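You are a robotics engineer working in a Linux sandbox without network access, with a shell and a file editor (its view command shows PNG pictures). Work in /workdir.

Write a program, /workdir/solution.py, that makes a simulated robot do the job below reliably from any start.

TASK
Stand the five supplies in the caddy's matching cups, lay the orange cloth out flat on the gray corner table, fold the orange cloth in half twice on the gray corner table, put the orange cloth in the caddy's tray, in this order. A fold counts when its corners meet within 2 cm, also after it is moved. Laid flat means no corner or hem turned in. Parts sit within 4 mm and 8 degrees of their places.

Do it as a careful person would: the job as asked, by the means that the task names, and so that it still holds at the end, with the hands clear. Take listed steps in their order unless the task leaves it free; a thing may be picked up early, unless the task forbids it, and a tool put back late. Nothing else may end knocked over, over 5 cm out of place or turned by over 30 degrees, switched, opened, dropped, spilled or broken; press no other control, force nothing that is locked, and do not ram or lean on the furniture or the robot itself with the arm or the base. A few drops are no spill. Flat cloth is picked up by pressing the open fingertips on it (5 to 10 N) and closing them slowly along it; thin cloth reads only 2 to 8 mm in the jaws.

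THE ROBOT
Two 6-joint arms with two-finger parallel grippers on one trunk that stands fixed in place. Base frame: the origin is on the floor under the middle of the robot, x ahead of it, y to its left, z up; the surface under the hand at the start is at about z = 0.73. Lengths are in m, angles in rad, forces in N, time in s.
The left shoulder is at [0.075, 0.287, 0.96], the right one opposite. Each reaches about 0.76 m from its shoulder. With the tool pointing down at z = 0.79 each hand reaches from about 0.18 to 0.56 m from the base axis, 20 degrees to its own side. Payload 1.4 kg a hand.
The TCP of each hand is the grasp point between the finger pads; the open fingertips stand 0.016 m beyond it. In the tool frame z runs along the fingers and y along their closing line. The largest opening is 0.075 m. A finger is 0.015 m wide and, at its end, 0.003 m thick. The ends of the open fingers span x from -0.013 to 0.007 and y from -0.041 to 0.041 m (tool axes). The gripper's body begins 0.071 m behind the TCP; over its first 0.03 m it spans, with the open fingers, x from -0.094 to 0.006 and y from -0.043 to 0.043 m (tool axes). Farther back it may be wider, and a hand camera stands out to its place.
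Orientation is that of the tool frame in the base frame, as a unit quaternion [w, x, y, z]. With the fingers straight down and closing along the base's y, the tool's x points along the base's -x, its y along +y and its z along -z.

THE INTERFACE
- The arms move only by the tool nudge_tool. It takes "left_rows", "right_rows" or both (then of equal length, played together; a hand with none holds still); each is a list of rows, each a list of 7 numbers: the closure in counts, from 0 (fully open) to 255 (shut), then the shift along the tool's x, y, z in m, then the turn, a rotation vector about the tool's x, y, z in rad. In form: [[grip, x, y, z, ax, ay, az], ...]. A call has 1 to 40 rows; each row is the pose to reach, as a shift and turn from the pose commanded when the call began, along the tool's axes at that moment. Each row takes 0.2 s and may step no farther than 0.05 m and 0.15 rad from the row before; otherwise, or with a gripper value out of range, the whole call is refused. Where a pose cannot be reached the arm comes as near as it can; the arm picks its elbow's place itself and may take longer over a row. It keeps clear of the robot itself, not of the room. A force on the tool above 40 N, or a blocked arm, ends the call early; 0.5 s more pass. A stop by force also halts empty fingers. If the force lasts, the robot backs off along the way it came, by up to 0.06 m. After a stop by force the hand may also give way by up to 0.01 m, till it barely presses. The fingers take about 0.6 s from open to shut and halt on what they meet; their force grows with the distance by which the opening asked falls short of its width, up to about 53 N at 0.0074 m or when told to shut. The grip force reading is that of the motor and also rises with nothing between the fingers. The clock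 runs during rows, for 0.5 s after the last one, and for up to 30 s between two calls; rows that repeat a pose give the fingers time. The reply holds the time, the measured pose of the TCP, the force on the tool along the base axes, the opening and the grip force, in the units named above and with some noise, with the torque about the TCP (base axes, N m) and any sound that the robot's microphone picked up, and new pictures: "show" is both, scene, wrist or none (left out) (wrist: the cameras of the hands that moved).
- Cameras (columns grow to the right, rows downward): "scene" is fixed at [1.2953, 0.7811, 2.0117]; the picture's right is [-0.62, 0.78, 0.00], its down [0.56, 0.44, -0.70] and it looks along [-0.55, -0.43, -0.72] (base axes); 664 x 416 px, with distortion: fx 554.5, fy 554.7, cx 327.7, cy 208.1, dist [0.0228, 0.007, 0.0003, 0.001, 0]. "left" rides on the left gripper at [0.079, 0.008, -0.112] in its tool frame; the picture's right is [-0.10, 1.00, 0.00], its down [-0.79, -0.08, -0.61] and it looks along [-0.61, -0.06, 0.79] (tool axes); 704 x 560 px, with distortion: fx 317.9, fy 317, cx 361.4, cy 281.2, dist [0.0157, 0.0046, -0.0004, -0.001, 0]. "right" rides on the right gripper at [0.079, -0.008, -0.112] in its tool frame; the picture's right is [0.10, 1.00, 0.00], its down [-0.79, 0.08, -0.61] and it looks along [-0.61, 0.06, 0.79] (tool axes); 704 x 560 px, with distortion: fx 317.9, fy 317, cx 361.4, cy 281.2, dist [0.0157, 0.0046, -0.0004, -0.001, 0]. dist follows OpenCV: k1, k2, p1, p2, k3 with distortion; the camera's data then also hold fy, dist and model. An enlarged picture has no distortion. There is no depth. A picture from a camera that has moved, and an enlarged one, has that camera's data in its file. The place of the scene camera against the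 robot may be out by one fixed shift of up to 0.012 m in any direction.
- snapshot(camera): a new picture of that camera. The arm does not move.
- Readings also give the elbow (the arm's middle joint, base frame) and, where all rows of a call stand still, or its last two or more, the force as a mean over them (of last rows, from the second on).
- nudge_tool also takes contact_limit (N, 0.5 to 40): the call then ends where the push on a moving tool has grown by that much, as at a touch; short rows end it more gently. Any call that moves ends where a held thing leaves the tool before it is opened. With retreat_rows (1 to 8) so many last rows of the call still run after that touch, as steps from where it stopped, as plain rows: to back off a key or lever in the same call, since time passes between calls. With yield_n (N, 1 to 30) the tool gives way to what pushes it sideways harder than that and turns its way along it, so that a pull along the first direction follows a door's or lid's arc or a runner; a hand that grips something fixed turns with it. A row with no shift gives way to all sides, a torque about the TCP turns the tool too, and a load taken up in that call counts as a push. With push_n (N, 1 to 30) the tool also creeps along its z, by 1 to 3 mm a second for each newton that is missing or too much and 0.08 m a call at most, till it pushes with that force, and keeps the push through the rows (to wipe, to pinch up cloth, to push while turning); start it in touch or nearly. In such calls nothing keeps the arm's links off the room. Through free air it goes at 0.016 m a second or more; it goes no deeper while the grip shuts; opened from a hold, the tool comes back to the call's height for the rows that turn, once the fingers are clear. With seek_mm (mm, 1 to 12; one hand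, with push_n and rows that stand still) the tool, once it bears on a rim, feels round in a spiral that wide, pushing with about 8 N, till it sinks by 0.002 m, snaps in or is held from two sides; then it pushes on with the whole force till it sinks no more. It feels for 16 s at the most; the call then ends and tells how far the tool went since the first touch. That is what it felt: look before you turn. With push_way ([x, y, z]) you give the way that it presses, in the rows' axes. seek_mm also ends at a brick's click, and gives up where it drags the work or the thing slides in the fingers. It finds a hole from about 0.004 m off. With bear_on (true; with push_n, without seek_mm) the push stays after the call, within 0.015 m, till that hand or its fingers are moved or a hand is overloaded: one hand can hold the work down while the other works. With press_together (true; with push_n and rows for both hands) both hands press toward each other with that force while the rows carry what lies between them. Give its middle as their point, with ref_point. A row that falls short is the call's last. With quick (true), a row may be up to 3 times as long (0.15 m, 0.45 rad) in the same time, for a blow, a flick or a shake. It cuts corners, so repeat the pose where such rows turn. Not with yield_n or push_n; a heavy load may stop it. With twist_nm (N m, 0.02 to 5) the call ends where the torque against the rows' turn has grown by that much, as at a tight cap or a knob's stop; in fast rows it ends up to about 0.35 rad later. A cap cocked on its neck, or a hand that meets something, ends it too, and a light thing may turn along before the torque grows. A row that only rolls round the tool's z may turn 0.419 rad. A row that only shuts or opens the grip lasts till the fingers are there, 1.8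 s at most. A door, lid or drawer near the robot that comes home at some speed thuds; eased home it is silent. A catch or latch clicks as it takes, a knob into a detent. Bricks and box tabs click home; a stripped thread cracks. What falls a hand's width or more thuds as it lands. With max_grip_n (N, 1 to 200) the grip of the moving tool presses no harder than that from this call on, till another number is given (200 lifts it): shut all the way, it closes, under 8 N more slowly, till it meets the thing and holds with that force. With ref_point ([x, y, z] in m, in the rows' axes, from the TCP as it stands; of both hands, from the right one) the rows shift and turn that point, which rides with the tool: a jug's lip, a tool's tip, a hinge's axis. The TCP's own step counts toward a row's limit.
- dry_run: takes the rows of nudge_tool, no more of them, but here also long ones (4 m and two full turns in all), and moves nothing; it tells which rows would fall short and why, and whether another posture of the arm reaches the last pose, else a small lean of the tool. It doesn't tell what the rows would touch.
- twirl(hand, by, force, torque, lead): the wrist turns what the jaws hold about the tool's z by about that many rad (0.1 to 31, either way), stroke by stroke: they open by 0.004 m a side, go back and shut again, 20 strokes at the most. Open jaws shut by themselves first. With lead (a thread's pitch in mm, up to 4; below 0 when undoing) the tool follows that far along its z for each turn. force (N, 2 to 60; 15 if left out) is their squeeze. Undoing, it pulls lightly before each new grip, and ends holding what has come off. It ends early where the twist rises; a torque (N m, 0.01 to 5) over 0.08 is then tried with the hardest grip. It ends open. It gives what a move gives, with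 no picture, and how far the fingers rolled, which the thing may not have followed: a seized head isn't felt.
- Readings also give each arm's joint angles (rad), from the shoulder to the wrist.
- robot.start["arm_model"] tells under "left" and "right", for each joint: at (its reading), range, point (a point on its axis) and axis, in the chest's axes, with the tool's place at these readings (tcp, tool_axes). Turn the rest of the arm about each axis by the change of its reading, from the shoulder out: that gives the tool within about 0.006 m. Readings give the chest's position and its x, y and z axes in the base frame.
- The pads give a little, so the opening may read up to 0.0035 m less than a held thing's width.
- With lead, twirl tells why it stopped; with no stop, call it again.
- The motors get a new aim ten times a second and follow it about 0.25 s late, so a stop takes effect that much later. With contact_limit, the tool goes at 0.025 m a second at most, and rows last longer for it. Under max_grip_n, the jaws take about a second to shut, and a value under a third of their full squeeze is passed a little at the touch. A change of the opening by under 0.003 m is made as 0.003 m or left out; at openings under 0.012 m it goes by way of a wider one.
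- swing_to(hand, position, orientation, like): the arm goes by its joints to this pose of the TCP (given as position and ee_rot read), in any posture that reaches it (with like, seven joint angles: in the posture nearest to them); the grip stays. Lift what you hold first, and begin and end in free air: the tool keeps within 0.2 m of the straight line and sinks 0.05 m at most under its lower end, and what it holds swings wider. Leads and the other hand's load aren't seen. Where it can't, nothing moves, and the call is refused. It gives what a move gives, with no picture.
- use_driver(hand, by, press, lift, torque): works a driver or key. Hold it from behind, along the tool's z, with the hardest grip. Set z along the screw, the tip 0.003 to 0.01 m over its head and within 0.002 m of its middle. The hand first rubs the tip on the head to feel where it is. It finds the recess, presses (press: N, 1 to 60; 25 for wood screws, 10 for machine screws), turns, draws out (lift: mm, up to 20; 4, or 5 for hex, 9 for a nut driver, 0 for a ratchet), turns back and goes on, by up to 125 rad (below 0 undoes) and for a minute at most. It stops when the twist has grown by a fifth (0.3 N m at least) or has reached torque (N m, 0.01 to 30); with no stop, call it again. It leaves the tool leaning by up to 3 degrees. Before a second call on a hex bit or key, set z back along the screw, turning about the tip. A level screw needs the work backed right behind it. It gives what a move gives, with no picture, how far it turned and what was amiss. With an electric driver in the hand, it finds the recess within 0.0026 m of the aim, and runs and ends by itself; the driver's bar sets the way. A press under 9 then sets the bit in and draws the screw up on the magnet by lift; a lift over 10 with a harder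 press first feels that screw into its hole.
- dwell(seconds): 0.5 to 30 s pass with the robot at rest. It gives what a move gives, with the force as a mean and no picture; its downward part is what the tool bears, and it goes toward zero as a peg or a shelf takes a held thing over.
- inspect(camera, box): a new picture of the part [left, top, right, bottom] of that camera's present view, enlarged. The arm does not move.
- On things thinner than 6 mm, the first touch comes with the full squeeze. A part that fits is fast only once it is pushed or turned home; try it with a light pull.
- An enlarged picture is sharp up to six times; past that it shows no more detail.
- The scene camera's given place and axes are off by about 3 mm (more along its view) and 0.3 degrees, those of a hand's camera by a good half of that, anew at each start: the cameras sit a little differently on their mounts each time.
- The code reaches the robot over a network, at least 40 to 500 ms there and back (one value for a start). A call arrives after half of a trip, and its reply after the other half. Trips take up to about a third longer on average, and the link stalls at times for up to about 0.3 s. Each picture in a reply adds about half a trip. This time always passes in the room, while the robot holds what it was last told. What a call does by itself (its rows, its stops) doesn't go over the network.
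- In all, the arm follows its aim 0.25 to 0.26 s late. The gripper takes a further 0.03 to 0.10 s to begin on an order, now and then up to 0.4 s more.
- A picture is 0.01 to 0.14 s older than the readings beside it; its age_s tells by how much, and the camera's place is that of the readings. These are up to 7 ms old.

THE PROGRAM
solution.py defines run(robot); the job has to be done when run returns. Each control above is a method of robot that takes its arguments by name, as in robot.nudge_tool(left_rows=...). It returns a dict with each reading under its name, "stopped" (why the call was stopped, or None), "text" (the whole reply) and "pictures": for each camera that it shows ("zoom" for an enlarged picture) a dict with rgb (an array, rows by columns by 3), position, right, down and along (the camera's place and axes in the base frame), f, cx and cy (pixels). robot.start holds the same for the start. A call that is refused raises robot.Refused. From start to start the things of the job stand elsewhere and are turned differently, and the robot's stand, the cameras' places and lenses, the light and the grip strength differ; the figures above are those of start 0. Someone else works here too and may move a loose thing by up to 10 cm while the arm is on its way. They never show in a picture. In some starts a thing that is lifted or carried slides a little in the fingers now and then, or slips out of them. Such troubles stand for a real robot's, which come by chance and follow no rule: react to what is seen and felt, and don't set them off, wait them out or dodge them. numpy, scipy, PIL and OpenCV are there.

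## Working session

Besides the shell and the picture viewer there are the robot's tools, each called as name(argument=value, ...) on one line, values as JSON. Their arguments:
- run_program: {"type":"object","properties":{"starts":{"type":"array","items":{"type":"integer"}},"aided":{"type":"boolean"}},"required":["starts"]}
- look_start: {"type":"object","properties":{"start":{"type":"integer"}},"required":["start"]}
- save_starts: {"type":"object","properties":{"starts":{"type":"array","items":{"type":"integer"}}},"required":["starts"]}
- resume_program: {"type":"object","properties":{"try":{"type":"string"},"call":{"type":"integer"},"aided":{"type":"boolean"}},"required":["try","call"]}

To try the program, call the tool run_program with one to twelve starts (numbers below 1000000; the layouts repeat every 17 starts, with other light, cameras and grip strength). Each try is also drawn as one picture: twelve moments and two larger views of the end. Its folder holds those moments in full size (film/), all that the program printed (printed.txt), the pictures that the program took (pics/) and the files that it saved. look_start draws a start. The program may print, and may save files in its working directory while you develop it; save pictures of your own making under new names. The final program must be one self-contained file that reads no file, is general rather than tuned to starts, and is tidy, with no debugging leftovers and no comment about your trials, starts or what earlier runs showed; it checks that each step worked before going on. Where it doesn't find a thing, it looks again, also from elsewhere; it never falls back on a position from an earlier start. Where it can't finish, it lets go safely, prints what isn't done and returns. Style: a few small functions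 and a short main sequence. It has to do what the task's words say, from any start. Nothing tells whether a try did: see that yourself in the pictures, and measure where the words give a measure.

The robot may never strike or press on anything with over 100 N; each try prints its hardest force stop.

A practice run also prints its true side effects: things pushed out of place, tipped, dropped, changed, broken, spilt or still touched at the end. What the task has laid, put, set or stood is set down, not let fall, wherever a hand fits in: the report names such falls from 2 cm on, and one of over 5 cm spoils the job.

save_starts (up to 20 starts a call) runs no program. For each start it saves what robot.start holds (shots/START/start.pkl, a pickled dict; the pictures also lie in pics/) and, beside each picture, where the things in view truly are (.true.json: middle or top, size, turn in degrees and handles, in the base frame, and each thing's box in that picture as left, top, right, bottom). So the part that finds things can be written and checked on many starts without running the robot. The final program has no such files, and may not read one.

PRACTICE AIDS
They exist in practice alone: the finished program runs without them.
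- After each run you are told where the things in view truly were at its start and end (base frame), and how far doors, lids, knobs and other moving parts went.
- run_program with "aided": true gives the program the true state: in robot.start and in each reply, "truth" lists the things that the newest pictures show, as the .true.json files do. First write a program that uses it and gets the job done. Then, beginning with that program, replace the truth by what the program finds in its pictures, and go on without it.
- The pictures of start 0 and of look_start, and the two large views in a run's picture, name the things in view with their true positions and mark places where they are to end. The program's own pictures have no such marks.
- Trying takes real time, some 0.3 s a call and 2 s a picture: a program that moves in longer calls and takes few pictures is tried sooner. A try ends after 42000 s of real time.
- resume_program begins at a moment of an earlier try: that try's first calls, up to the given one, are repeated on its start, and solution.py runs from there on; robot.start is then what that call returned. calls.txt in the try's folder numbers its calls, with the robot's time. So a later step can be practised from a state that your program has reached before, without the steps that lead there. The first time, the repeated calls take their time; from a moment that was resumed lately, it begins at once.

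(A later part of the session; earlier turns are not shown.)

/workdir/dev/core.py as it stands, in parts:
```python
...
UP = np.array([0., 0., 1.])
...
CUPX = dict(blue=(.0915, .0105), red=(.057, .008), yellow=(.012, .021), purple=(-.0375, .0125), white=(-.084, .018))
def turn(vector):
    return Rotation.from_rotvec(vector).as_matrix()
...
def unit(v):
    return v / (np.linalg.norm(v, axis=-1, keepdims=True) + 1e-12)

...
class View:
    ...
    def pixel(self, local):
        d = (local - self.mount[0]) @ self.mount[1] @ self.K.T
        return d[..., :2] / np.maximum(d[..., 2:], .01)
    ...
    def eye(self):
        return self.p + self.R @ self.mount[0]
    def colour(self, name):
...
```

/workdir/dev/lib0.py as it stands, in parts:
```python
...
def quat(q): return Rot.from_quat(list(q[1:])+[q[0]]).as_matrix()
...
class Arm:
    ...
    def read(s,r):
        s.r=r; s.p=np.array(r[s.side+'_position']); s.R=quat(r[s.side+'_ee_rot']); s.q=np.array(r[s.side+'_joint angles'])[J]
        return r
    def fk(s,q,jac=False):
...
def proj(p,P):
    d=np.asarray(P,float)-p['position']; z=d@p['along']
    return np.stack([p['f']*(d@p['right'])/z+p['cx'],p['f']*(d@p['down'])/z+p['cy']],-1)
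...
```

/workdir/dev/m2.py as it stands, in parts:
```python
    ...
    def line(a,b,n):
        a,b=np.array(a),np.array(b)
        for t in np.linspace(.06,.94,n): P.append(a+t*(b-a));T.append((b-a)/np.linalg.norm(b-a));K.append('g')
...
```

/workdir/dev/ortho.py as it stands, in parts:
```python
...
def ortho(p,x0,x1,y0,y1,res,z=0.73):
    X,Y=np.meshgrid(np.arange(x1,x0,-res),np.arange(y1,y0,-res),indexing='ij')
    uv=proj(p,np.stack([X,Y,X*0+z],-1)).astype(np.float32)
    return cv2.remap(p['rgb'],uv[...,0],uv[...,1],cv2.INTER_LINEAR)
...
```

View /workdir/dev/s1.png

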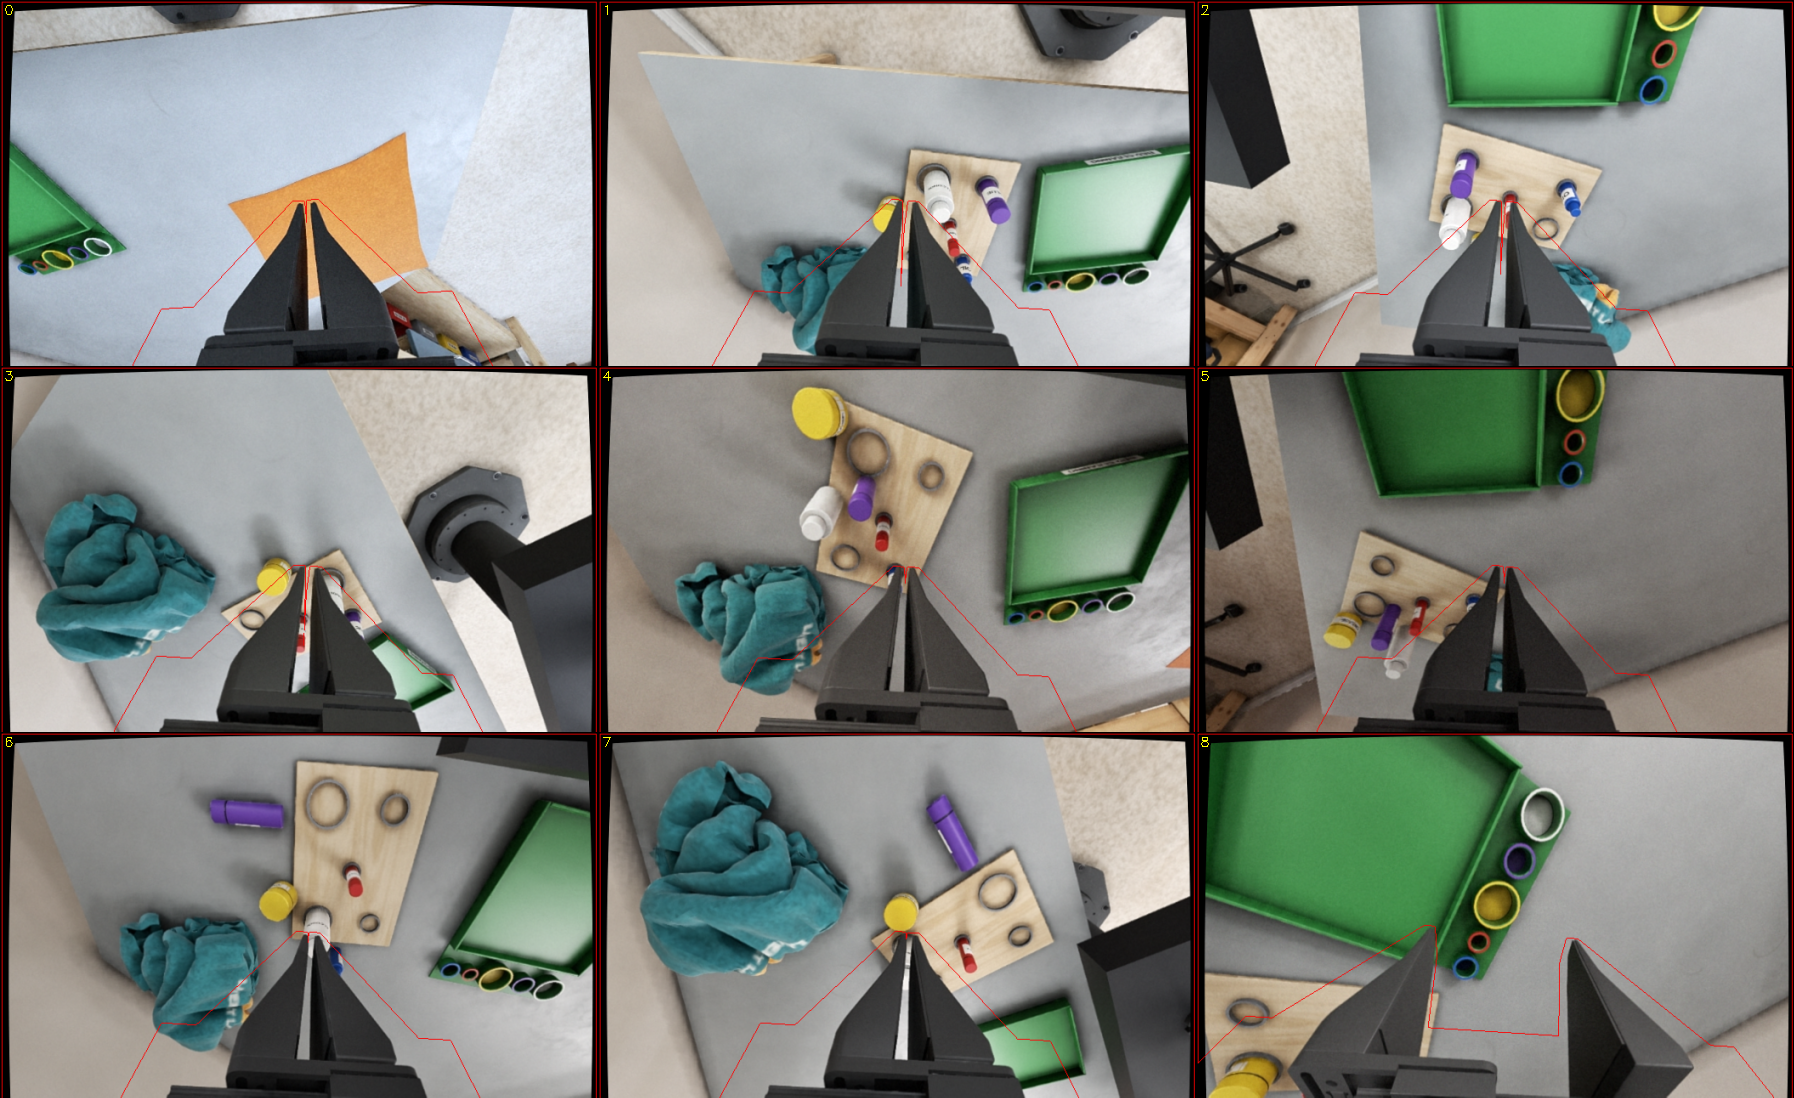

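```bash
cd /workdir/dev; cat > m8.py <<'E'
from core import *
import pickle
from lib0 import quat
np.set_printoptions(suppress=True,precision=1,linewidth=200)
for f,s in(('../runs/005_start1/log.pkl','right'),('../runs/003_start0/log.pkl','right'),('../runs/003_start0/log.pkl','left')):
    log=[r for r in pickle.load(open(f,'rb')) if r.get('side')==s]
    V=[View(r['pictures'][s],np.array(r[s+'_position']),quat(r[s+'_ee_rot']),r[s+'_width']) for r in log]
    S=np.array([v.rgb.mean(-1) for v in V]); m=(np.percentile(S,60,axis=0)<95).astype(np.uint8); v=V[0]; w=log[0][s+'_width']
    out=[]
    for z in np.arange(.022,-.07,-.006):
        y=np.arange(-.09,.09,.0002); uv=v.pixel(np.c_[y*0+.005,y,y*0+z]); d=map_coordinates(m,[uv[:,1],uv[:,0]],order=0)>0
        if d.any():
            a=y[d&(y<0)];b=y[d&(y>0)]
            out.append('%d:%s'%(round(z*1e3),np.array([(-a.min()-w/2),(-a.max()-w/2),b.min()-w/2,b.max()-w/2])*1e3 if len(a) and len(b) else ''))
    print(s,w,*out)
E
python3 m8.py
cat > m9.py <<'E'
from core import *
import pickle,glob,time
from lib0 import quat,Arm
from scipy.optimize import least_squares
def outline(eye):
    P=[];T=[];K=[]
    X,Y,M=.107,.135,.065
    c=[(-X,-Y),(X,-Y),(X,M),(X,Y),(-X,Y),(-X,M),(-X,-Y)]
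    for a,b,h in zip(c,c[1:],(.024,.024,.004,.004,.004,.024)):
        a,b=np.array([*a,0]),np.array([*b,0]); t=unit(b-a)
        z=0 if (eye-a)@np.cross(t,UP)>0 else h
        for s in np.arange(.015,np.linalg.norm(b-a)-.01,.008): P.append(a+s*t+z*UP);T.append(t);K.append('green')
    for k,(x,r) in CUPX.items():
        for a in np.arange(20)*np.pi/10:
            d=np.array([np.cos(a),np.sin(a),0]);P.append([x,.102,.024]+d*(r+.0034));T.append(np.cross(UP,d));K.append(k)
    return np.array(P),np.array(T),np.array(K)
CH=dict(green=(-.5,1,-.5),blue=(0,-.7,1),red=(1,-1,0),yellow=(1,0,-.3),purple=(.5,-.7,.7),white=(.5,0,.5))
def moved(v,P,x):
    x=np.atleast_2d(x); D=np.einsum('nji,npj->npi',turn(x[:,3:]),P[None]-v.p-x[:,None,:3]); return v.pixel(D@v.R)
def fit(v,W,o):
    P0,T,K=outline(W.T@(v.eye-o)); g=K=='green'; P=P0@W.T+o; T=T@W.T
    N=np.cross(T[g],UP); Q=np.r_[P[~g],P[g]-N*.006,P[g]+N*.006]
    KK=np.r_[K[~g],K[g],K[g]]; wt=np.r_[np.where(K[~g]=='white',.3,1),np.ones(g.sum())*.5,-np.ones(g.sum())*.5]
    rng=np.random.default_rng(0); mu=np.zeros(6); C=np.diag([.005]*3+[.05]*3)**2
    for b in(6,5,4,3,2,2,1.5,1.5):
        X=rng.multivariate_normal(mu,C,800); uv=moved(v,Q,X); sc=np.zeros(len(X))
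        for k in CH: sc+=map_coordinates(cv2.GaussianBlur(v.colour(k),(0,0),b),[uv[:,KK==k,1],uv[:,KK==k,0]],order=0)@wt[KK==k]
        top=X[np.argsort(-sc)[:30]]; mu=top.mean(0); C=np.cov(top.T)*1.5+np.diag([.001]*3+[.002]*3)**2
    x=mu; I=v.rgb.astype(np.float32)
    for w in(6,4,3,2.5):
        uv=moved(v,P,x)[0]; t=unit(moved(v,P+T*1e-4,x)[0]-uv); n=np.c_[-t[:,1],t[:,0]]
        d=np.arange(-w-4,w+4.01,.125); S=(uv[:,None]+n[:,None]*d[None,:,None]).astype(np.float32)
        val=sum(cv2.remap(I,S+(t*a).astype(np.float32)[:,None],None,cv2.INTER_CUBIC) for a in(-1,0,1))/3
        val=np.einsum('psc,pc->ps',val,np.array([CH[k] for k in K]))
        sc=np.where(g[:,None],-gaussian_filter1d(val,7,order=1)*8,-gaussian_filter1d(val,10,order=2)*64)[:,32:-32]
        i=sc.argmax(1); ok=(sc.max(1)>3)&(i>0)&(i<sc.shape[1]-1)&(cv2.remap(v.free,S,None,0).min(1)>0)
        tg=uv+n*d[32:-32][i][:,None]
        f=lambda x:((moved(v,P[ok],x)[0]-tg[ok])*n[ok]).sum(1)
        x=least_squares(lambda x:np.r_[f(x),x[:3]/.03,x[3:]/.15],x,loss='cauchy',f_scale=max(.4,w/8),x_scale=.01).x
    e=f(x); good=abs(e)<1.5
    return x,dict(P=P0[ok][good],tg=tg[ok][good],n=n[ok][good],K=K[ok][good],e=e[good])
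if __name__=='__main__':
  out={}
  for f in['../runs/003_start0/log.pkl']+sorted(glob.glob('../runs/005*/log.pkl')):
    log=pickle.load(open(f,'rb')); t=[t for t in log[0]['truth'] if t['name']=='green caddy'][0]
    W=turn([0,0,np.radians(t['yaw'])]);o=np.array([*t['centre'][:2],.73]); E=[]; qp={}
    for r in log:
        s=r.get('side')
        if not s or r.get('tag','caddy')!='caddy': continue
        v=View(r['pictures'][s],np.array(r[s+'_position']),quat(r[s+'_ee_rot']),r[s+'_width']); x,ob=fit(v,W,o)
        q=np.array(r[s+'_joint angles'])[[0,1,3,4,5,6]]; q0=r.get('q0',qp.get(s,q)); qp[s]=q
        v.rgb=v.free=v.maps=None; E.append((s,v,q,np.sign(q-q0),x,ob))
    out[f]=({k:v for k,v in log[0].items() if k!='pictures'},W,o,E)
    for s in('right','left'): print(f,s,[len(e[5]['e']) for e in E if e[0]==s],np.round(np.median([e[4] for e in E if e[0]==s],axis=0)*1e3),'%.2f'%np.concatenate([e[5]['e'] for e in E if e[0]==s]).std())
  pickle.dump(out,open('cal.pkl','wb'))
E
time python3 m9.py
```

```text
right 0.0053 16:[ 1.3 -0.9  2.2  4. ] 10:[ 2.5 -0.9  1.2  5.2] 4:[ 3.5 -0.9  0.6  6.2] -2:[ 4.7 -0.7  0.2  7.2] -8:[ 5.9 -0.3 -0.4  8.4] -14:[ 7.5 -0.3 -0.4 10. ] -20:[10.1  0.3 -1.  12.4] -26:[12.9  0.5 -1.4 15.2] -32:[15.3  0.7 -1.4 17.6] -38:[18.1  1.3 -1.4 20. ] -44:[20.5  1.5 -1.8 22.6] -50:[22.5  1.9 -1.8 25.2] -56:[23.3  2.3 -2.  26.4] -62:[87.3  2.5 -2.2 25.4] -68:[83.5 -2.5 -2.6 30.2]
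right 0.075 16:[3.3 2.7 1.7 1.7] 10:[ 4.7 -0.3 -2.5  3.3] 4:[ 5.9 -1.5 -4.7  4.1] -2:[ 6.3 -2.7 -6.7  5.3] -8:[ 7.5 -3.5 -7.9  6.1] -14:[ 9.7 -4.3 -9.1  7.7] -20:[ 12.3  -5.3 -10.1  10.7] -26:[ 14.5  -6.1 -11.3  13.3] -32:[ 16.9  -6.7 -12.5  15.7] -38:[ 19.5  -7.3 -13.5  18.3] -44:[ 22.3  -8.1 -14.7  20.7] -50:[ 23.9  -8.7 -15.5  23.1] -56:[ 24.3  -9.3 -16.7  24.5] -62:[ 24.3  -9.9 -17.9  22.1] -68:[ 49.9 -34.1 -18.9  52.3]
left 0.075 22: 16:[14.1 -0.3  1.1  4.1] 10:[ 3.9 -2.3 -0.5  5.5] 4:[ 5.3 -4.5 -1.7  6.5] -2:[ 6.3 -6.5 -2.9  7.9] -8:[ 7.3 -7.7 -3.7  8.9] -14:[ 9.7 -8.7 -4.5 11.1] -20:[12.1 -9.9 -5.3 13.5] -26:[ 14.7 -11.1  -6.3  15.7] -32:[ 16.7 -12.3  -6.9  18.3] -38:[ 19.7 -13.3  -7.5  20.9] -44:[ 22.1 -14.5  -8.1  23.5] -50:[ 24.3 -15.3  -8.7  24.9] -56:[ 25.5 -16.5  -9.3  24.9] -62:[ 23.5 -17.7  -9.9  50.1] -68:[ 15.5 -18.5 -34.3  45.3]
../runs/003_start0/log.pkl right [151, 150, 150, 135, 166, 184, 180, 175, 118, 118, 176, 161, 163, 158, 107, 124, 157, 133, 128, 153, 168, 137, 108, 123, 159, 136] [ -4.   2.   2. -15. -41.  17.] 0.40
../runs/003_start0/log.pkl left [187, 183, 163, 122, 136, 135, 181, 157, 175, 189, 180, 120, 193, 192, 134, 183] [ -6.  -2.   3.   1. -43.  28.] 0.44
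../runs/005_start1/log.pkl right [156, 137, 153, 151, 144, 115, 131, 149, 165, 150] [ -2.  -1.   3. -13. -31. -35.] 0.41
../runs/005_start1/log.pkl left [117, 195, 147, 154, 154, 130, 135, 186] [ -9.  -9.   6. -25. -67.   8.] 0.48
../runs/005_start11/log.pkl right [119, 133, 96, 135, 176, 141, 162, 140, 145, 167] [  2.   3.   5. -32. -61.  45.] 0.37
../runs/005_start11/log.pkl left [108, 120, 152, 185, 187, 128, 82, 96] [-3.  6. -2. 34. -1.  2.] 0.45
../runs/005_start2/log.pkl right [155, 178, 159, 142, 161, 146, 154, 180, 165, 110] [ -4.   2.   4.  40. -41.  11.] 0.42
../runs/005_start2/log.pkl left [196, 191, 173, 136, 194, 176, 173, 172] [ 2.  8. -2. 67. -9. -2.] 0.46
../runs/005_start5/log.pkl right [183, 127, 128, 144, 139, 142, 149, 127, 139, 111] [  2.  -8.  -1. -57.  37.  22.] 0.40
../runs/005_start5/log.pkl left [111, 198, 166, 185, 147, 181, 163, 166] [-8.  6.  0. -0. 25. 93.] 0.50
real	0m54.778s
user	0m53.943s
sys	0m1.929s
```

```bash
cd /workdir/dev; cat > m10.py <<'E'
from core import *
import pickle,sys
from lib0 import Arm
from m9 import moved
np.set_printoptions(suppress=True,linewidth=220,precision=1)
D=pickle.load(open('cal.pkl','rb'))
def skew(v): return np.cross(np.eye(3),v)
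CI={k:i for i,k in enumerate(CUPX)}
def pts(ob,m):
    P=ob['P'].copy();K=ob['K']
    for k,i in CI.items():
        s=K==k; d=P[s,:2]-[CUPX[k][0],.102]; P[s,:2]+=unit(d)*m[7]+[m[i],m[5]]; P[s,2]+=m[6]
    g=K=='green'
    P[g&(P[:,2]>.02),2]+=m[8]; P[g&(P[:,2]<.001),2]+=m[9]
    return P
NM=12
views=[]
for di,(f,(st,W,o,E)) in enumerate(D.items()):
    for s,v,q,dq,x,ob in E:
        A=Arm(None,s,st); p,R,Jm,ax,pt=A.fk(q,True)
        def r(x,m): return ((moved(v,pts(ob,m)@W.T+o,x)[0]-ob['tg'])*ob['n']).sum(1)+(ob['K']=='green')*m[10]*1e3
        e=r(x,np.zeros(NM)); w=1/np.sqrt(1+(e/.5)**2)/.3
        Jx=np.array([(r(x+d*1e-6,np.zeros(NM))-e)/1e-6 for d in np.eye(6)]).T; Jmm=np.array([(r(x,d*1e-6)-e)/1e-6 for d in np.eye(NM)]).T
        mass=[(0.5*(pt[1]+pt[2]),1.4,2),(.5*(pt[2]+pt[3]),1.0,3),(pt[4],.45,4),(pt[5],.4,5),(p+R@[-.03,0,-.09],.7,6)]
        tau=np.array([sum(ax[j]@np.cross(cc-pt[j],[0,0,-9.81*mm]) for cc,mm,k in mass if k>j) for j in range(6)])
        rig=lambda c,Q=np.eye(3):np.block([[Q,-skew(p-c)@Q],[np.zeros((3,3)),Q]])
        T=dict(off=Jm,sag=Jm*tau,lash=Jm*dq,base=rig(pt[0]),mount=rig(v.eye,R),tool=rig(p,R),caddy=rig(o)[:,[0,1,5]],gain=Jm*(q-[0,.2,1.6,1.1,1.57,0]),sin=np.c_[Jm*np.sin(q),Jm*np.cos(q)],
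          link=np.vstack([np.array([pt[2]-pt[1],pt[3]-pt[2],p-pt[3]]).T,np.zeros((3,3))]),wrot=rig(p)[:,3:],wpos=rig(p)[:,:3])
        views.append(dict(d=di,s=s,x=x,e=e*w,Jx=Jx*w[:,None],Jm=Jmm*w[:,None],T=T,q=q,p=p,R=R))
SG=dict(off=.05,sag=.03,lash=.01,base=.02,mount=np.r_[[.001]*3,[.002]*3],tool=.03,caddy=np.array([.0004,.0004,.005]),gain=.03,sin=.02,link=.005,wrot=.05,wpos=.01)
def solve(use,shared=(),show=(),noise=(.0004,.001)):
    idx={};n=NM;sg=[.002]*NM
    def sl(v,k):
        nonlocal n
        key=(k,) if k in shared else (k,v['d']) if k=='caddy' else (k,v['d'],v['s'])
        if key not in idx: m=v['T'][k].shape[1]; idx[key]=slice(n,n+m);n+=m;sg.extend(np.broadcast_to(SG[k],m))
        return idx[key]
    for v in views:
        for k in use: sl(v,k)
    H=np.diag(1/np.array(sg)**2);b=np.zeros(n);N=np.diag([noise[0]]*3+[noise[1]]*3)**2;keep=[];ld=0;c0=0
    for v in views:
        A=np.zeros((6,n))
        for k in use: A[:,sl(v,k)]=v['T'][k]
        Jf=v['Jx']@A; Jf[:,:NM]=v['Jm']; r=v['e']-v['Jx']@v['x']
        Wt=np.linalg.inv(np.eye(len(r))+v['Jx']@N@v['Jx'].T); H+=Jf.T@Wt@Jf;b-=Jf.T@Wt@r;keep.append((Jf,r,A)); c0+=r@Wt@r; ld-=np.linalg.slogdet(Wt)[1]
    x=np.linalg.solve(H,b); ev=c0-b@x+ld+np.linalg.slogdet(H)[1]+2*np.log(sg).sum()
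    print(use,shared,noise,'px %.3f'%(np.concatenate([Jf@x+r for Jf,r,_ in keep]).std()*.3),'evidence %.0f'%ev,'model',x[:NM-1]*1e3)
    for key,s in sorted(idx.items(),key=lambda a:a[0][0]):
        if key[0] in show: print('   ',key,x[s]*1e3)
    return x,keep
if __name__=='__main__':
  B=['caddy','mount','off']
  solve(B);solve(B+['lash']);solve(B+['lash','sag'],('sag',));solve(B+['lash','sag']);
  for k in('base','tool','gain','sin','link','wrot','wpos'): solve(B+['lash','sag',k],('sag',))
E
python3 m10.py
```

```text
['caddy', 'mount', 'off'] () (0.0004, 0.001) px 1.279 evidence 18625 model [ 0.4  0.3  0.2 -0.  -0.1  0.1 -0.4 -0.3  0.6  2.9  0.1]
['caddy', 'mount', 'off', 'lash'] () (0.0004, 0.001) px 1.161 evidence 17875 model [ 0.4  0.3  0.2 -0.  -0.1  0.  -0.4 -0.3  0.5  2.9  0.1]
['caddy', 'mount', 'off', 'lash', 'sag'] ('sag',) (0.0004, 0.001) px 1.107 evidence 17336 model [ 0.4  0.3  0.1 -0.  -0.1  0.  -0.5 -0.3  0.5  2.9  0.1]
['caddy', 'mount', 'off', 'lash', 'sag'] () (0.0004, 0.001) px 1.000 evidence 16821 model [ 0.4  0.3  0.1 -0.  -0.1  0.  -0.5 -0.3  0.4  2.9  0.1]
['caddy', 'mount', 'off', 'lash', 'sag', 'base'] ('sag',) (0.0004, 0.001) px 0.703 evidence 14094 model [ 0.3  0.2  0.1 -0.  -0.  -0.1 -0.6 -0.3  0.1  2.6  0.1]
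['caddy', 'mount', 'off', 'lash', 'sag', 'tool'] ('sag',) (0.0004, 0.001) px 1.114 evidence 17429 model [ 0.4  0.3  0.1 -0.  -0.1  0.  -0.5 -0.3  0.5  2.9  0.1]
['caddy', 'mount', 'off', 'lash', 'sag', 'gain'] ('sag',) (0.0004, 0.001) px 0.938 evidence 16418 model [ 0.4  0.3  0.1 -0.  -0.1  0.1 -0.4 -0.3  0.4  2.9  0.2]
['caddy', 'mount', 'off', 'lash', 'sag', 'sin'] ('sag',) (0.0004, 0.001) px 0.861 evidence 15920 model [ 0.4  0.3  0.1 -0.  -0.1  0.1 -0.4 -0.3  0.4  2.9  0.2]
['caddy', 'mount', 'off', 'lash', 'sag', 'link'] ('sag',) (0.0004, 0.001) px 1.054 evidence 16711 model [ 0.4  0.3  0.1 -0.  -0.1  0.1 -0.5 -0.3  0.5  2.9  0.1]
['caddy', 'mount', 'off', 'lash', 'sag', 'wrot'] ('sag',) (0.0004, 0.001) px 0.962 evidence 16116 model [ 0.3  0.2  0.1 -0.  -0.  -0.1 -0.5 -0.3  0.2  2.7  0. ]
['caddy', 'mount', 'off', 'lash', 'sag', 'wpos'] ('sag',) (0.0004, 0.001) px 0.979 evidence 15152 model [ 0.4  0.2  0.1 -0.  -0.1  0.  -0.5 -0.3  0.4  2.8  0.1]
```

```bash
cd /workdir/dev; cat > m11.py <<'E'
from m10 import *
B=['caddy','mount','off','lash']
solve(B+['sag','base'],('sag',),show=('base','off','sag','lash'))
for k in('tool','gain','sin','link'): solve(B+['sag','base',k],('sag',))
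solve(B+['sag','base'],show=('sag',))
for nz in((.0002,.0005),(.0008,.001),(.0004,.002),(.0008,.002)): solve(B+['sag','base'],('sag',),noise=nz)
E
python3 m11.py | sed "s/\['caddy', 'mount', 'off', 'lash',//"
```

```text
 'sag', 'base'] ('sag',) (0.0004, 0.001) px 0.703 evidence 14094 model [ 0.3  0.2  0.1 -0.  -0.  -0.1 -0.6 -0.3  0.1  2.6  0.1]
    ('base', 0, 'right') [ -7.1  -0.7   0.4   0.2 -18.3   1.5]
    ('base', 0, 'left') [-18.8  -3.4   1.5   9.6 -13.9   1.6]
    ('base', 1, 'right') [ -3.8   0.7   2.2   4.7 -20.5   0.7]
    ('base', 1, 'left') [-14.5   1.2   2.2   7.5 -24.5  -1.5]
    ('base', 2, 'right') [-7.7  4.2  2.1  4.3 -2.9  2.8]
    ('base', 2, 'left') [  1.3   4.6  -1.   17.8 -11.4  -0.4]
    ('base', 3, 'right') [-10.9   3.5   1.9  -8.  -14.7  -4.4]
    ('base', 3, 'left') [ 16.    0.    0.6   1.7 -15.2  -2.8]
    ('base', 4, 'right') [14.9  0.6 -2.7  0.7 -9.6  1.6]
    ('base', 4, 'left') [  1.1   3.4  -0.5   2.4 -24.6  -0.2]
    ('lash', 0, 'right') [-2.8  0.2  0.  -0.4 -0.4 -1.2]
    ('lash', 0, 'left') [-1.7 -0.8  1.7  0.5  0.1 -0.6]
    ('lash', 1, 'right') [-2.   0.3 -0.4 -0.7 -2.2 -0.3]
    ('lash', 1, 'left') [-1.5 -1.1 -1.2 -0.8 -0.5 -0.4]
    ('lash', 2, 'right') [-1.2  0.3 -0.5  0.  -0.9 -1.3]
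    ('lash', 2, 'left') [-1.5 -1.8 -1.2 -0.2  1.3 -0.8]
    ('lash', 3, 'right') [-0.5  0.6  0.4 -0.8  0.3 -0.1]
    ('lash', 3, 'left') [-1.8 -1.  -0.3 -0.2 -1.2 -2.1]
    ('lash', 4, 'right') [-2.6 -0.6  0.1 -0.3 -1.  -1.4]
    ('lash', 4, 'left') [-1.3 -0.   0.7  1.  -0.5  0. ]
    ('off', 0, 'right') [  9.1   9.1  -3.2 -29.3  17.4  -7.8]
    ('off', 0, 'left') [ -9.9  18.9 -24.4 -30.7  16.1  12.4]
    ('off', 1, 'right') [  4.2  10.1   3.8 -22.3  28.7  38.8]
    ('off', 1, 'left') [  9.2  10.8 -14.  -55.6   7.5  15.6]
    ('off', 2, 'right') [ 17.4  -6.1  -0.8 -35.3  61.  -21.2]
    ('off', 2, 'left') [  2.4  10.3 -12.8  18.7   4.6   3.7]
    ('off', 3, 'right') [-27.4   6.1  -6.  -37.6 -44.1 -42.7]
    ('off', 3, 'left') [17.3  3.1  3.2 37.5 40.2  5.4]
    ('off', 4, 'right') [ 10.1   6.4 -10.7  67.7  25.3 -10.6]
    ('off', 4, 'left') [  1.    8.7   4.2   0.4   5.4 102.2]
    ('sag',) [ 0.   0.4  0.4  7.8 13.5 -0.4]
 'sag', 'base', 'tool'] ('sag',) (0.0004, 0.001) px 0.723 evidence 14259 model [ 0.3  0.2  0.1 -0.  -0.1 -0.  -0.6 -0.3  0.1  2.5  0.1]
 'sag', 'base', 'gain'] ('sag',) (0.0004, 0.001) px 0.646 evidence 13783 model [ 0.3  0.2  0.1 -0.  -0.1  0.  -0.5 -0.3  0.1  2.6  0.1]
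 'sag', 'base', 'sin'] ('sag',) (0.0004, 0.001) px 0.616 evidence 13538 model [ 0.3  0.2  0.1 -0.  -0.1  0.  -0.5 -0.3  0.   2.6  0.1]
 'sag', 'base', 'link'] ('sag',) (0.0004, 0.001) px 0.684 evidence 13889 model [ 0.3  0.2  0.1 -0.  -0.1  0.  -0.5 -0.3  0.1  2.6  0.1]
 'sag', 'base'] () (0.0004, 0.001) px 0.710 evidence 13858 model [ 0.3  0.2  0.1 -0.  -0.  -0.  -0.6 -0.3  0.   2.5  0.1]
    ('sag', 0, 'right') [ 0.   1.  -0.1  6.4 12.4  5.5]
    ('sag', 0, 'left') [  0.    1.6  -4.6   4.   17.9 -10.1]
    ('sag', 1, 'right') [ 0.   1.3  4.9  5.7 23.9 29.5]
    ('sag', 1, 'left') [  0.   -0.1   8.8   1.4  40.7 -36.3]
    ('sag', 2, 'right') [  0.    0.7  -0.6  10.4  14.9 -24.5]
    ('sag', 2, 'left') [  0.   -3.   34.4 -25.2 -30.4  -9.7]
    ('sag', 3, 'right') [ 0.  -1.7  3.1  3.2 -8.2 12.8]
    ('sag', 3, 'left') [ 0.   0.8 -2.   1.2 26.1 -7.9]
    ('sag', 4, 'right') [ 0.   0.5  0.2  9.1 11.6 12.5]
    ('sag', 4, 'left') [  0.    0.7  -1.6  14.6  12.3 -10.2]
 'sag', 'base'] ('sag',) (0.0002, 0.0005) px 0.611 evidence 17906 model [ 0.3  0.2  0.1  0.   0.  -0.2 -0.6 -0.3  0.   2.6 -0. ]
 'sag', 'base'] ('sag',) (0.0008, 0.001) px 0.878 evidence 12363 model [ 0.3  0.2  0.1 -0.  -0.1  0.  -0.5 -0.3  0.1  2.5  0.1]
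 'sag', 'base'] ('sag',) (0.0004, 0.002) px 0.764 evidence 13673 model [ 0.3  0.2  0.1 -0.  -0.  -0.1 -0.6 -0.3  0.1  2.5  0.1]
 'sag', 'base'] ('sag',) (0.0008, 0.002) px 0.867 evidence 11843 model [ 0.3  0.2  0.1 -0.  -0.1  0.  -0.5 -0.3  0.1  2.4  0.1]
```

```bash
cd /workdir/dev; python3 - <<'E'
s=open('m10.py').read()
s=s.replace("""    P[g&(P[:,2]>.02),2]+=m[8]; P[g&(P[:,2]<.001),2]+=m[9]
""","""    P0=ob['P'];near=g&(P0[:,1]<-.134);far=g&(P0[:,1]>.134);side=g&~near&~far&(P0[:,1]<.065);ps=g&~near&~far&~side;lo=P0[:,2]<.001
    for i,s in enumerate((near,far,side,ps)):
        ax=1 if i<2 else 0
        for j,t in enumerate((s&lo,s&~lo)):
            P[t,2]+=m[11+i*4+j*2]; P[t,ax]+=np.sign(P0[t,ax])*m[12+i*4+j*2]
""").replace("NM=12","NM=28").replace("x[:NM-1]*1e3)","x[:11]*1e3,'\\n  near,far,side,ps (lo z,out; hi z,out)',x[11:27].reshape(4,4).ravel()*1e3)")
s=s.replace("keep.append((Jf,r,A)); c0","keep.append((Jf,r,A,Wt)); c0").replace("for Jf,r,_ in keep","for Jf,r,_,_ in keep")
open('m10.py','w').write(s)
E
cat > m11.py <<'E'
from m10 import *
import m10
B=['caddy','mount','off','lash']
x,keep=solve(B+['sag','base'],('sag',),show=('base',),noise=(.0008,.002))
chi=[]
for v,(Jf,r,A,Wt) in zip(views,keep):
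    e=Jf@x+r; d=np.linalg.lstsq(v['Jx'],e,rcond=None)[0]; chi.append(e@Wt@e/len(e))
print(np.array(chi))
solve(B+['sag','wpos'],('sag',),show=('wpos','off','sag'),noise=(.0008,.002))
E
python3 m11.py | sed "s/\['caddy', 'mount', 'off', 'lash',//"
```

```text
 'sag', 'base'] ('sag',) (0.0008, 0.002) px 0.705 evidence 10832 model [-0.1 -0.   0.   0.1  0.2 -0.1 -2.8 -0.4  0.   0.  -0. ] 
  near,far,side,ps (lo z,out; hi z,out) [11.6 -0.4 -2.  -0.6 -1.  -0.7 -2.2 -0.1  0.2 -0.3 -1.9 -0.4  0.3 -0.2 -2.1 -0.3]
    ('base', 0, 'right') [ -5.5  -0.6  -0.6  -0.4 -16.    1.5]
    ('base', 0, 'left') [-14.1  -4.3   1.1  12.8  -6.2   1.5]
    ('base', 1, 'right') [ -2.8   0.9  -1.9   5.2 -21.2   0.7]
    ('base', 1, 'left') [-13.9   1.1   0.5   1.2 -23.   -1.2]
    ('base', 2, 'right') [-6.9  4.3 -0.3  3.7 -1.6  2.8]
    ('base', 2, 'left') [-0.5  7.1  2.9 23.8 -2.  -0.6]
    ('base', 3, 'right') [ -7.3   0.9   1.1  -5.4 -15.1  -2.8]
    ('base', 3, 'left') [ 16.5  -0.2  -2.    1.7 -14.8  -2.9]
    ('base', 4, 'right') [15.7  0.8 -5.3  0.1 -8.8  1.6]
    ('base', 4, 'left') [  1.8   2.6  -2.4   3.  -24.6  -0.3]
[0.3 0.3 0.2 0.4 0.3 0.6 0.2 0.2 0.3 0.2 0.2 0.2 0.2 0.3 0.5 0.2 1.5 0.2 0.6 0.2 0.2 0.3 0.2 0.1 0.2 0.7 0.3 0.4 0.2 0.2 1.1 0.2 0.3 1.3 0.2 0.3 0.6 0.3 0.2 0.2 0.4 0.5 0.4 0.6 0.3 0.3 0.4 0.4 0.2 0.4 0.1 0.1 0.2 0.2
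 0.4 0.6 0.4 0.2 0.3 0.2 0.1 0.3 0.3 0.2 0.2 0.5 0.2 0.3 0.2 0.2 0.5 0.3 0.4 0.3 0.8 1.1 0.6 8.8 0.2 0.7 0.2 0.2 0.4 0.6 0.3 0.3 0.2 0.5 0.2 0.2 0.2 0.4 0.4 0.3 0.3 0.4 0.2 0.2 0.6 0.3 0.4 0.5 0.5 0.7 0.3 0.3 0.4 0.3
 0.2 0.4 0.3 0.2 0.5 0.4]
 'sag', 'wpos'] ('sag',) (0.0008, 0.002) px 1.002 evidence 11086 model [-0.   0.   0.   0.1  0.2  0.2 -2.9 -0.4  0.   0.  -0. ] 
  near,far,side,ps (lo z,out; hi z,out) [12.  -0.5 -2.  -0.7 -0.9 -0.4 -2.4  0.2  0.2 -0.2 -2.  -0.4  0.2 -0.2 -2.1 -0.2]
    ('off', 0, 'right') [  7.5 -11.1  -1.7 -36.   21.2 -10.6]
    ('off', 0, 'left') [ -7.8  -6.   -4.8 -41.1  30.   10.8]
    ('off', 1, 'right') [  2.  -16.2  -6.9 -17.5  32.2  37. ]
    ('off', 1, 'left') [  6.6 -12.9  -3.8 -68.   23.    2.7]
    ('off', 2, 'right') [ 20.7 -15.5  -6.3 -34.9  58.1 -20.6]
    ('off', 2, 'left') [ -3.3  32.6 -28.9   2.   19.5  -9.9]
    ('off', 3, 'right') [-19.6  -7.1  -3.2 -46.9 -36.7 -34.2]
    ('off', 3, 'left') [ 17.5 -14.9  -1.6  37.   49.3  -1.3]
    ('off', 4, 'right') [ 10.8  -8.6 -15.5  67.6  27.2 -11.3]
    ('off', 4, 'left') [ -2.6  -5.7 -12.6   3.7  12.6  91.4]
    ('sag',) [  0.    0.9   2.1   7.4   2.9 -13.1]
    ('wpos', 0, 'right') [-5.8  0.7  0.3]
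    ('wpos', 0, 'left') [-13.9  -5.9   0.9]
    ('wpos', 1, 'right') [-3.4  2.3 -1.2]
    ('wpos', 1, 'left') [-15.7  -1.9  -0.2]
    ('wpos', 2, 'right') [-6.3  3.8  0.1]
    ('wpos', 2, 'left') [-5.3  3.5  4.4]
    ('wpos', 3, 'right') [-8.4  1.4  3.7]
    ('wpos', 3, 'left') [14.2 -2.6 -2.2]
    ('wpos', 4, 'right') [15.7  1.3 -5.7]
    ('wpos', 4, 'left') [-1.2  1.2 -0.9]
```

```bash
cd /workdir/dev; cat > m12.py <<'E'
from core import *
import pickle,json,ortho
from lib0 import quat
def load(f):
    c=json.load(open(f+'.json')); c={k:(np.array(v) if isinstance(v,list) else v) for k,v in c.items()}; c['rgb']=cv2.imread(f+'.png'); return c
def crop(c,b,a,flat=False):
    s=unit(np.cross(a,b-c['position'])); T,S=np.meshgrid(np.arange(.125,-.03,-.00025),np.arange(-.04,.04,.00025),indexing='ij')
    uv=ortho.proj(c,b+T[...,None]*a+S[...,None]*s).astype(np.float32); o=cv2.remap(c['rgb'],uv,None,cv2.INTER_CUBIC)
    for t in np.arange(-.02,.125,.01): v=int((.125-t)/.00025); cv2.line(o,(0,v),(25,v),(0,0,255)); cv2.putText(o,'%d'%round(t*1e3),(26,v+4),0,.35,(0,0,255))
    for t in np.arange(-.03,.04,.01): v=int((t+.04)/.00025); cv2.line(o,(v,600),(v,620),(0,0,255))
    return o
z=load('../runs/002_start0/pics/002_zoom'); z['position']=z['position']+[0,0,0]
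A=lambda *a:np.array(a)
ims=[crop(z,A(*p,.736),UP) for p in((.354,-.466),(.279,-.436),(.349,-.388),(.42,-.341))]
z=load('../runs/002_start0/pics/003_zoom'); ims.append(crop(z,A(.430,-.49,.748),A(0,-1,0)))
r=pickle.load(open('../runs/005_start5/log.pkl','rb'))[3]; c=r['pictures']['right']; c['rgb']=c['rgb'][...,::-1].copy(); ims.append(crop(c,A(.46,-.40,.748),A(.99,.14,0)))
cv2.imwrite('s1.png',np.hstack(ims))
E
python3 m12.py
```

```text
(no output)
```

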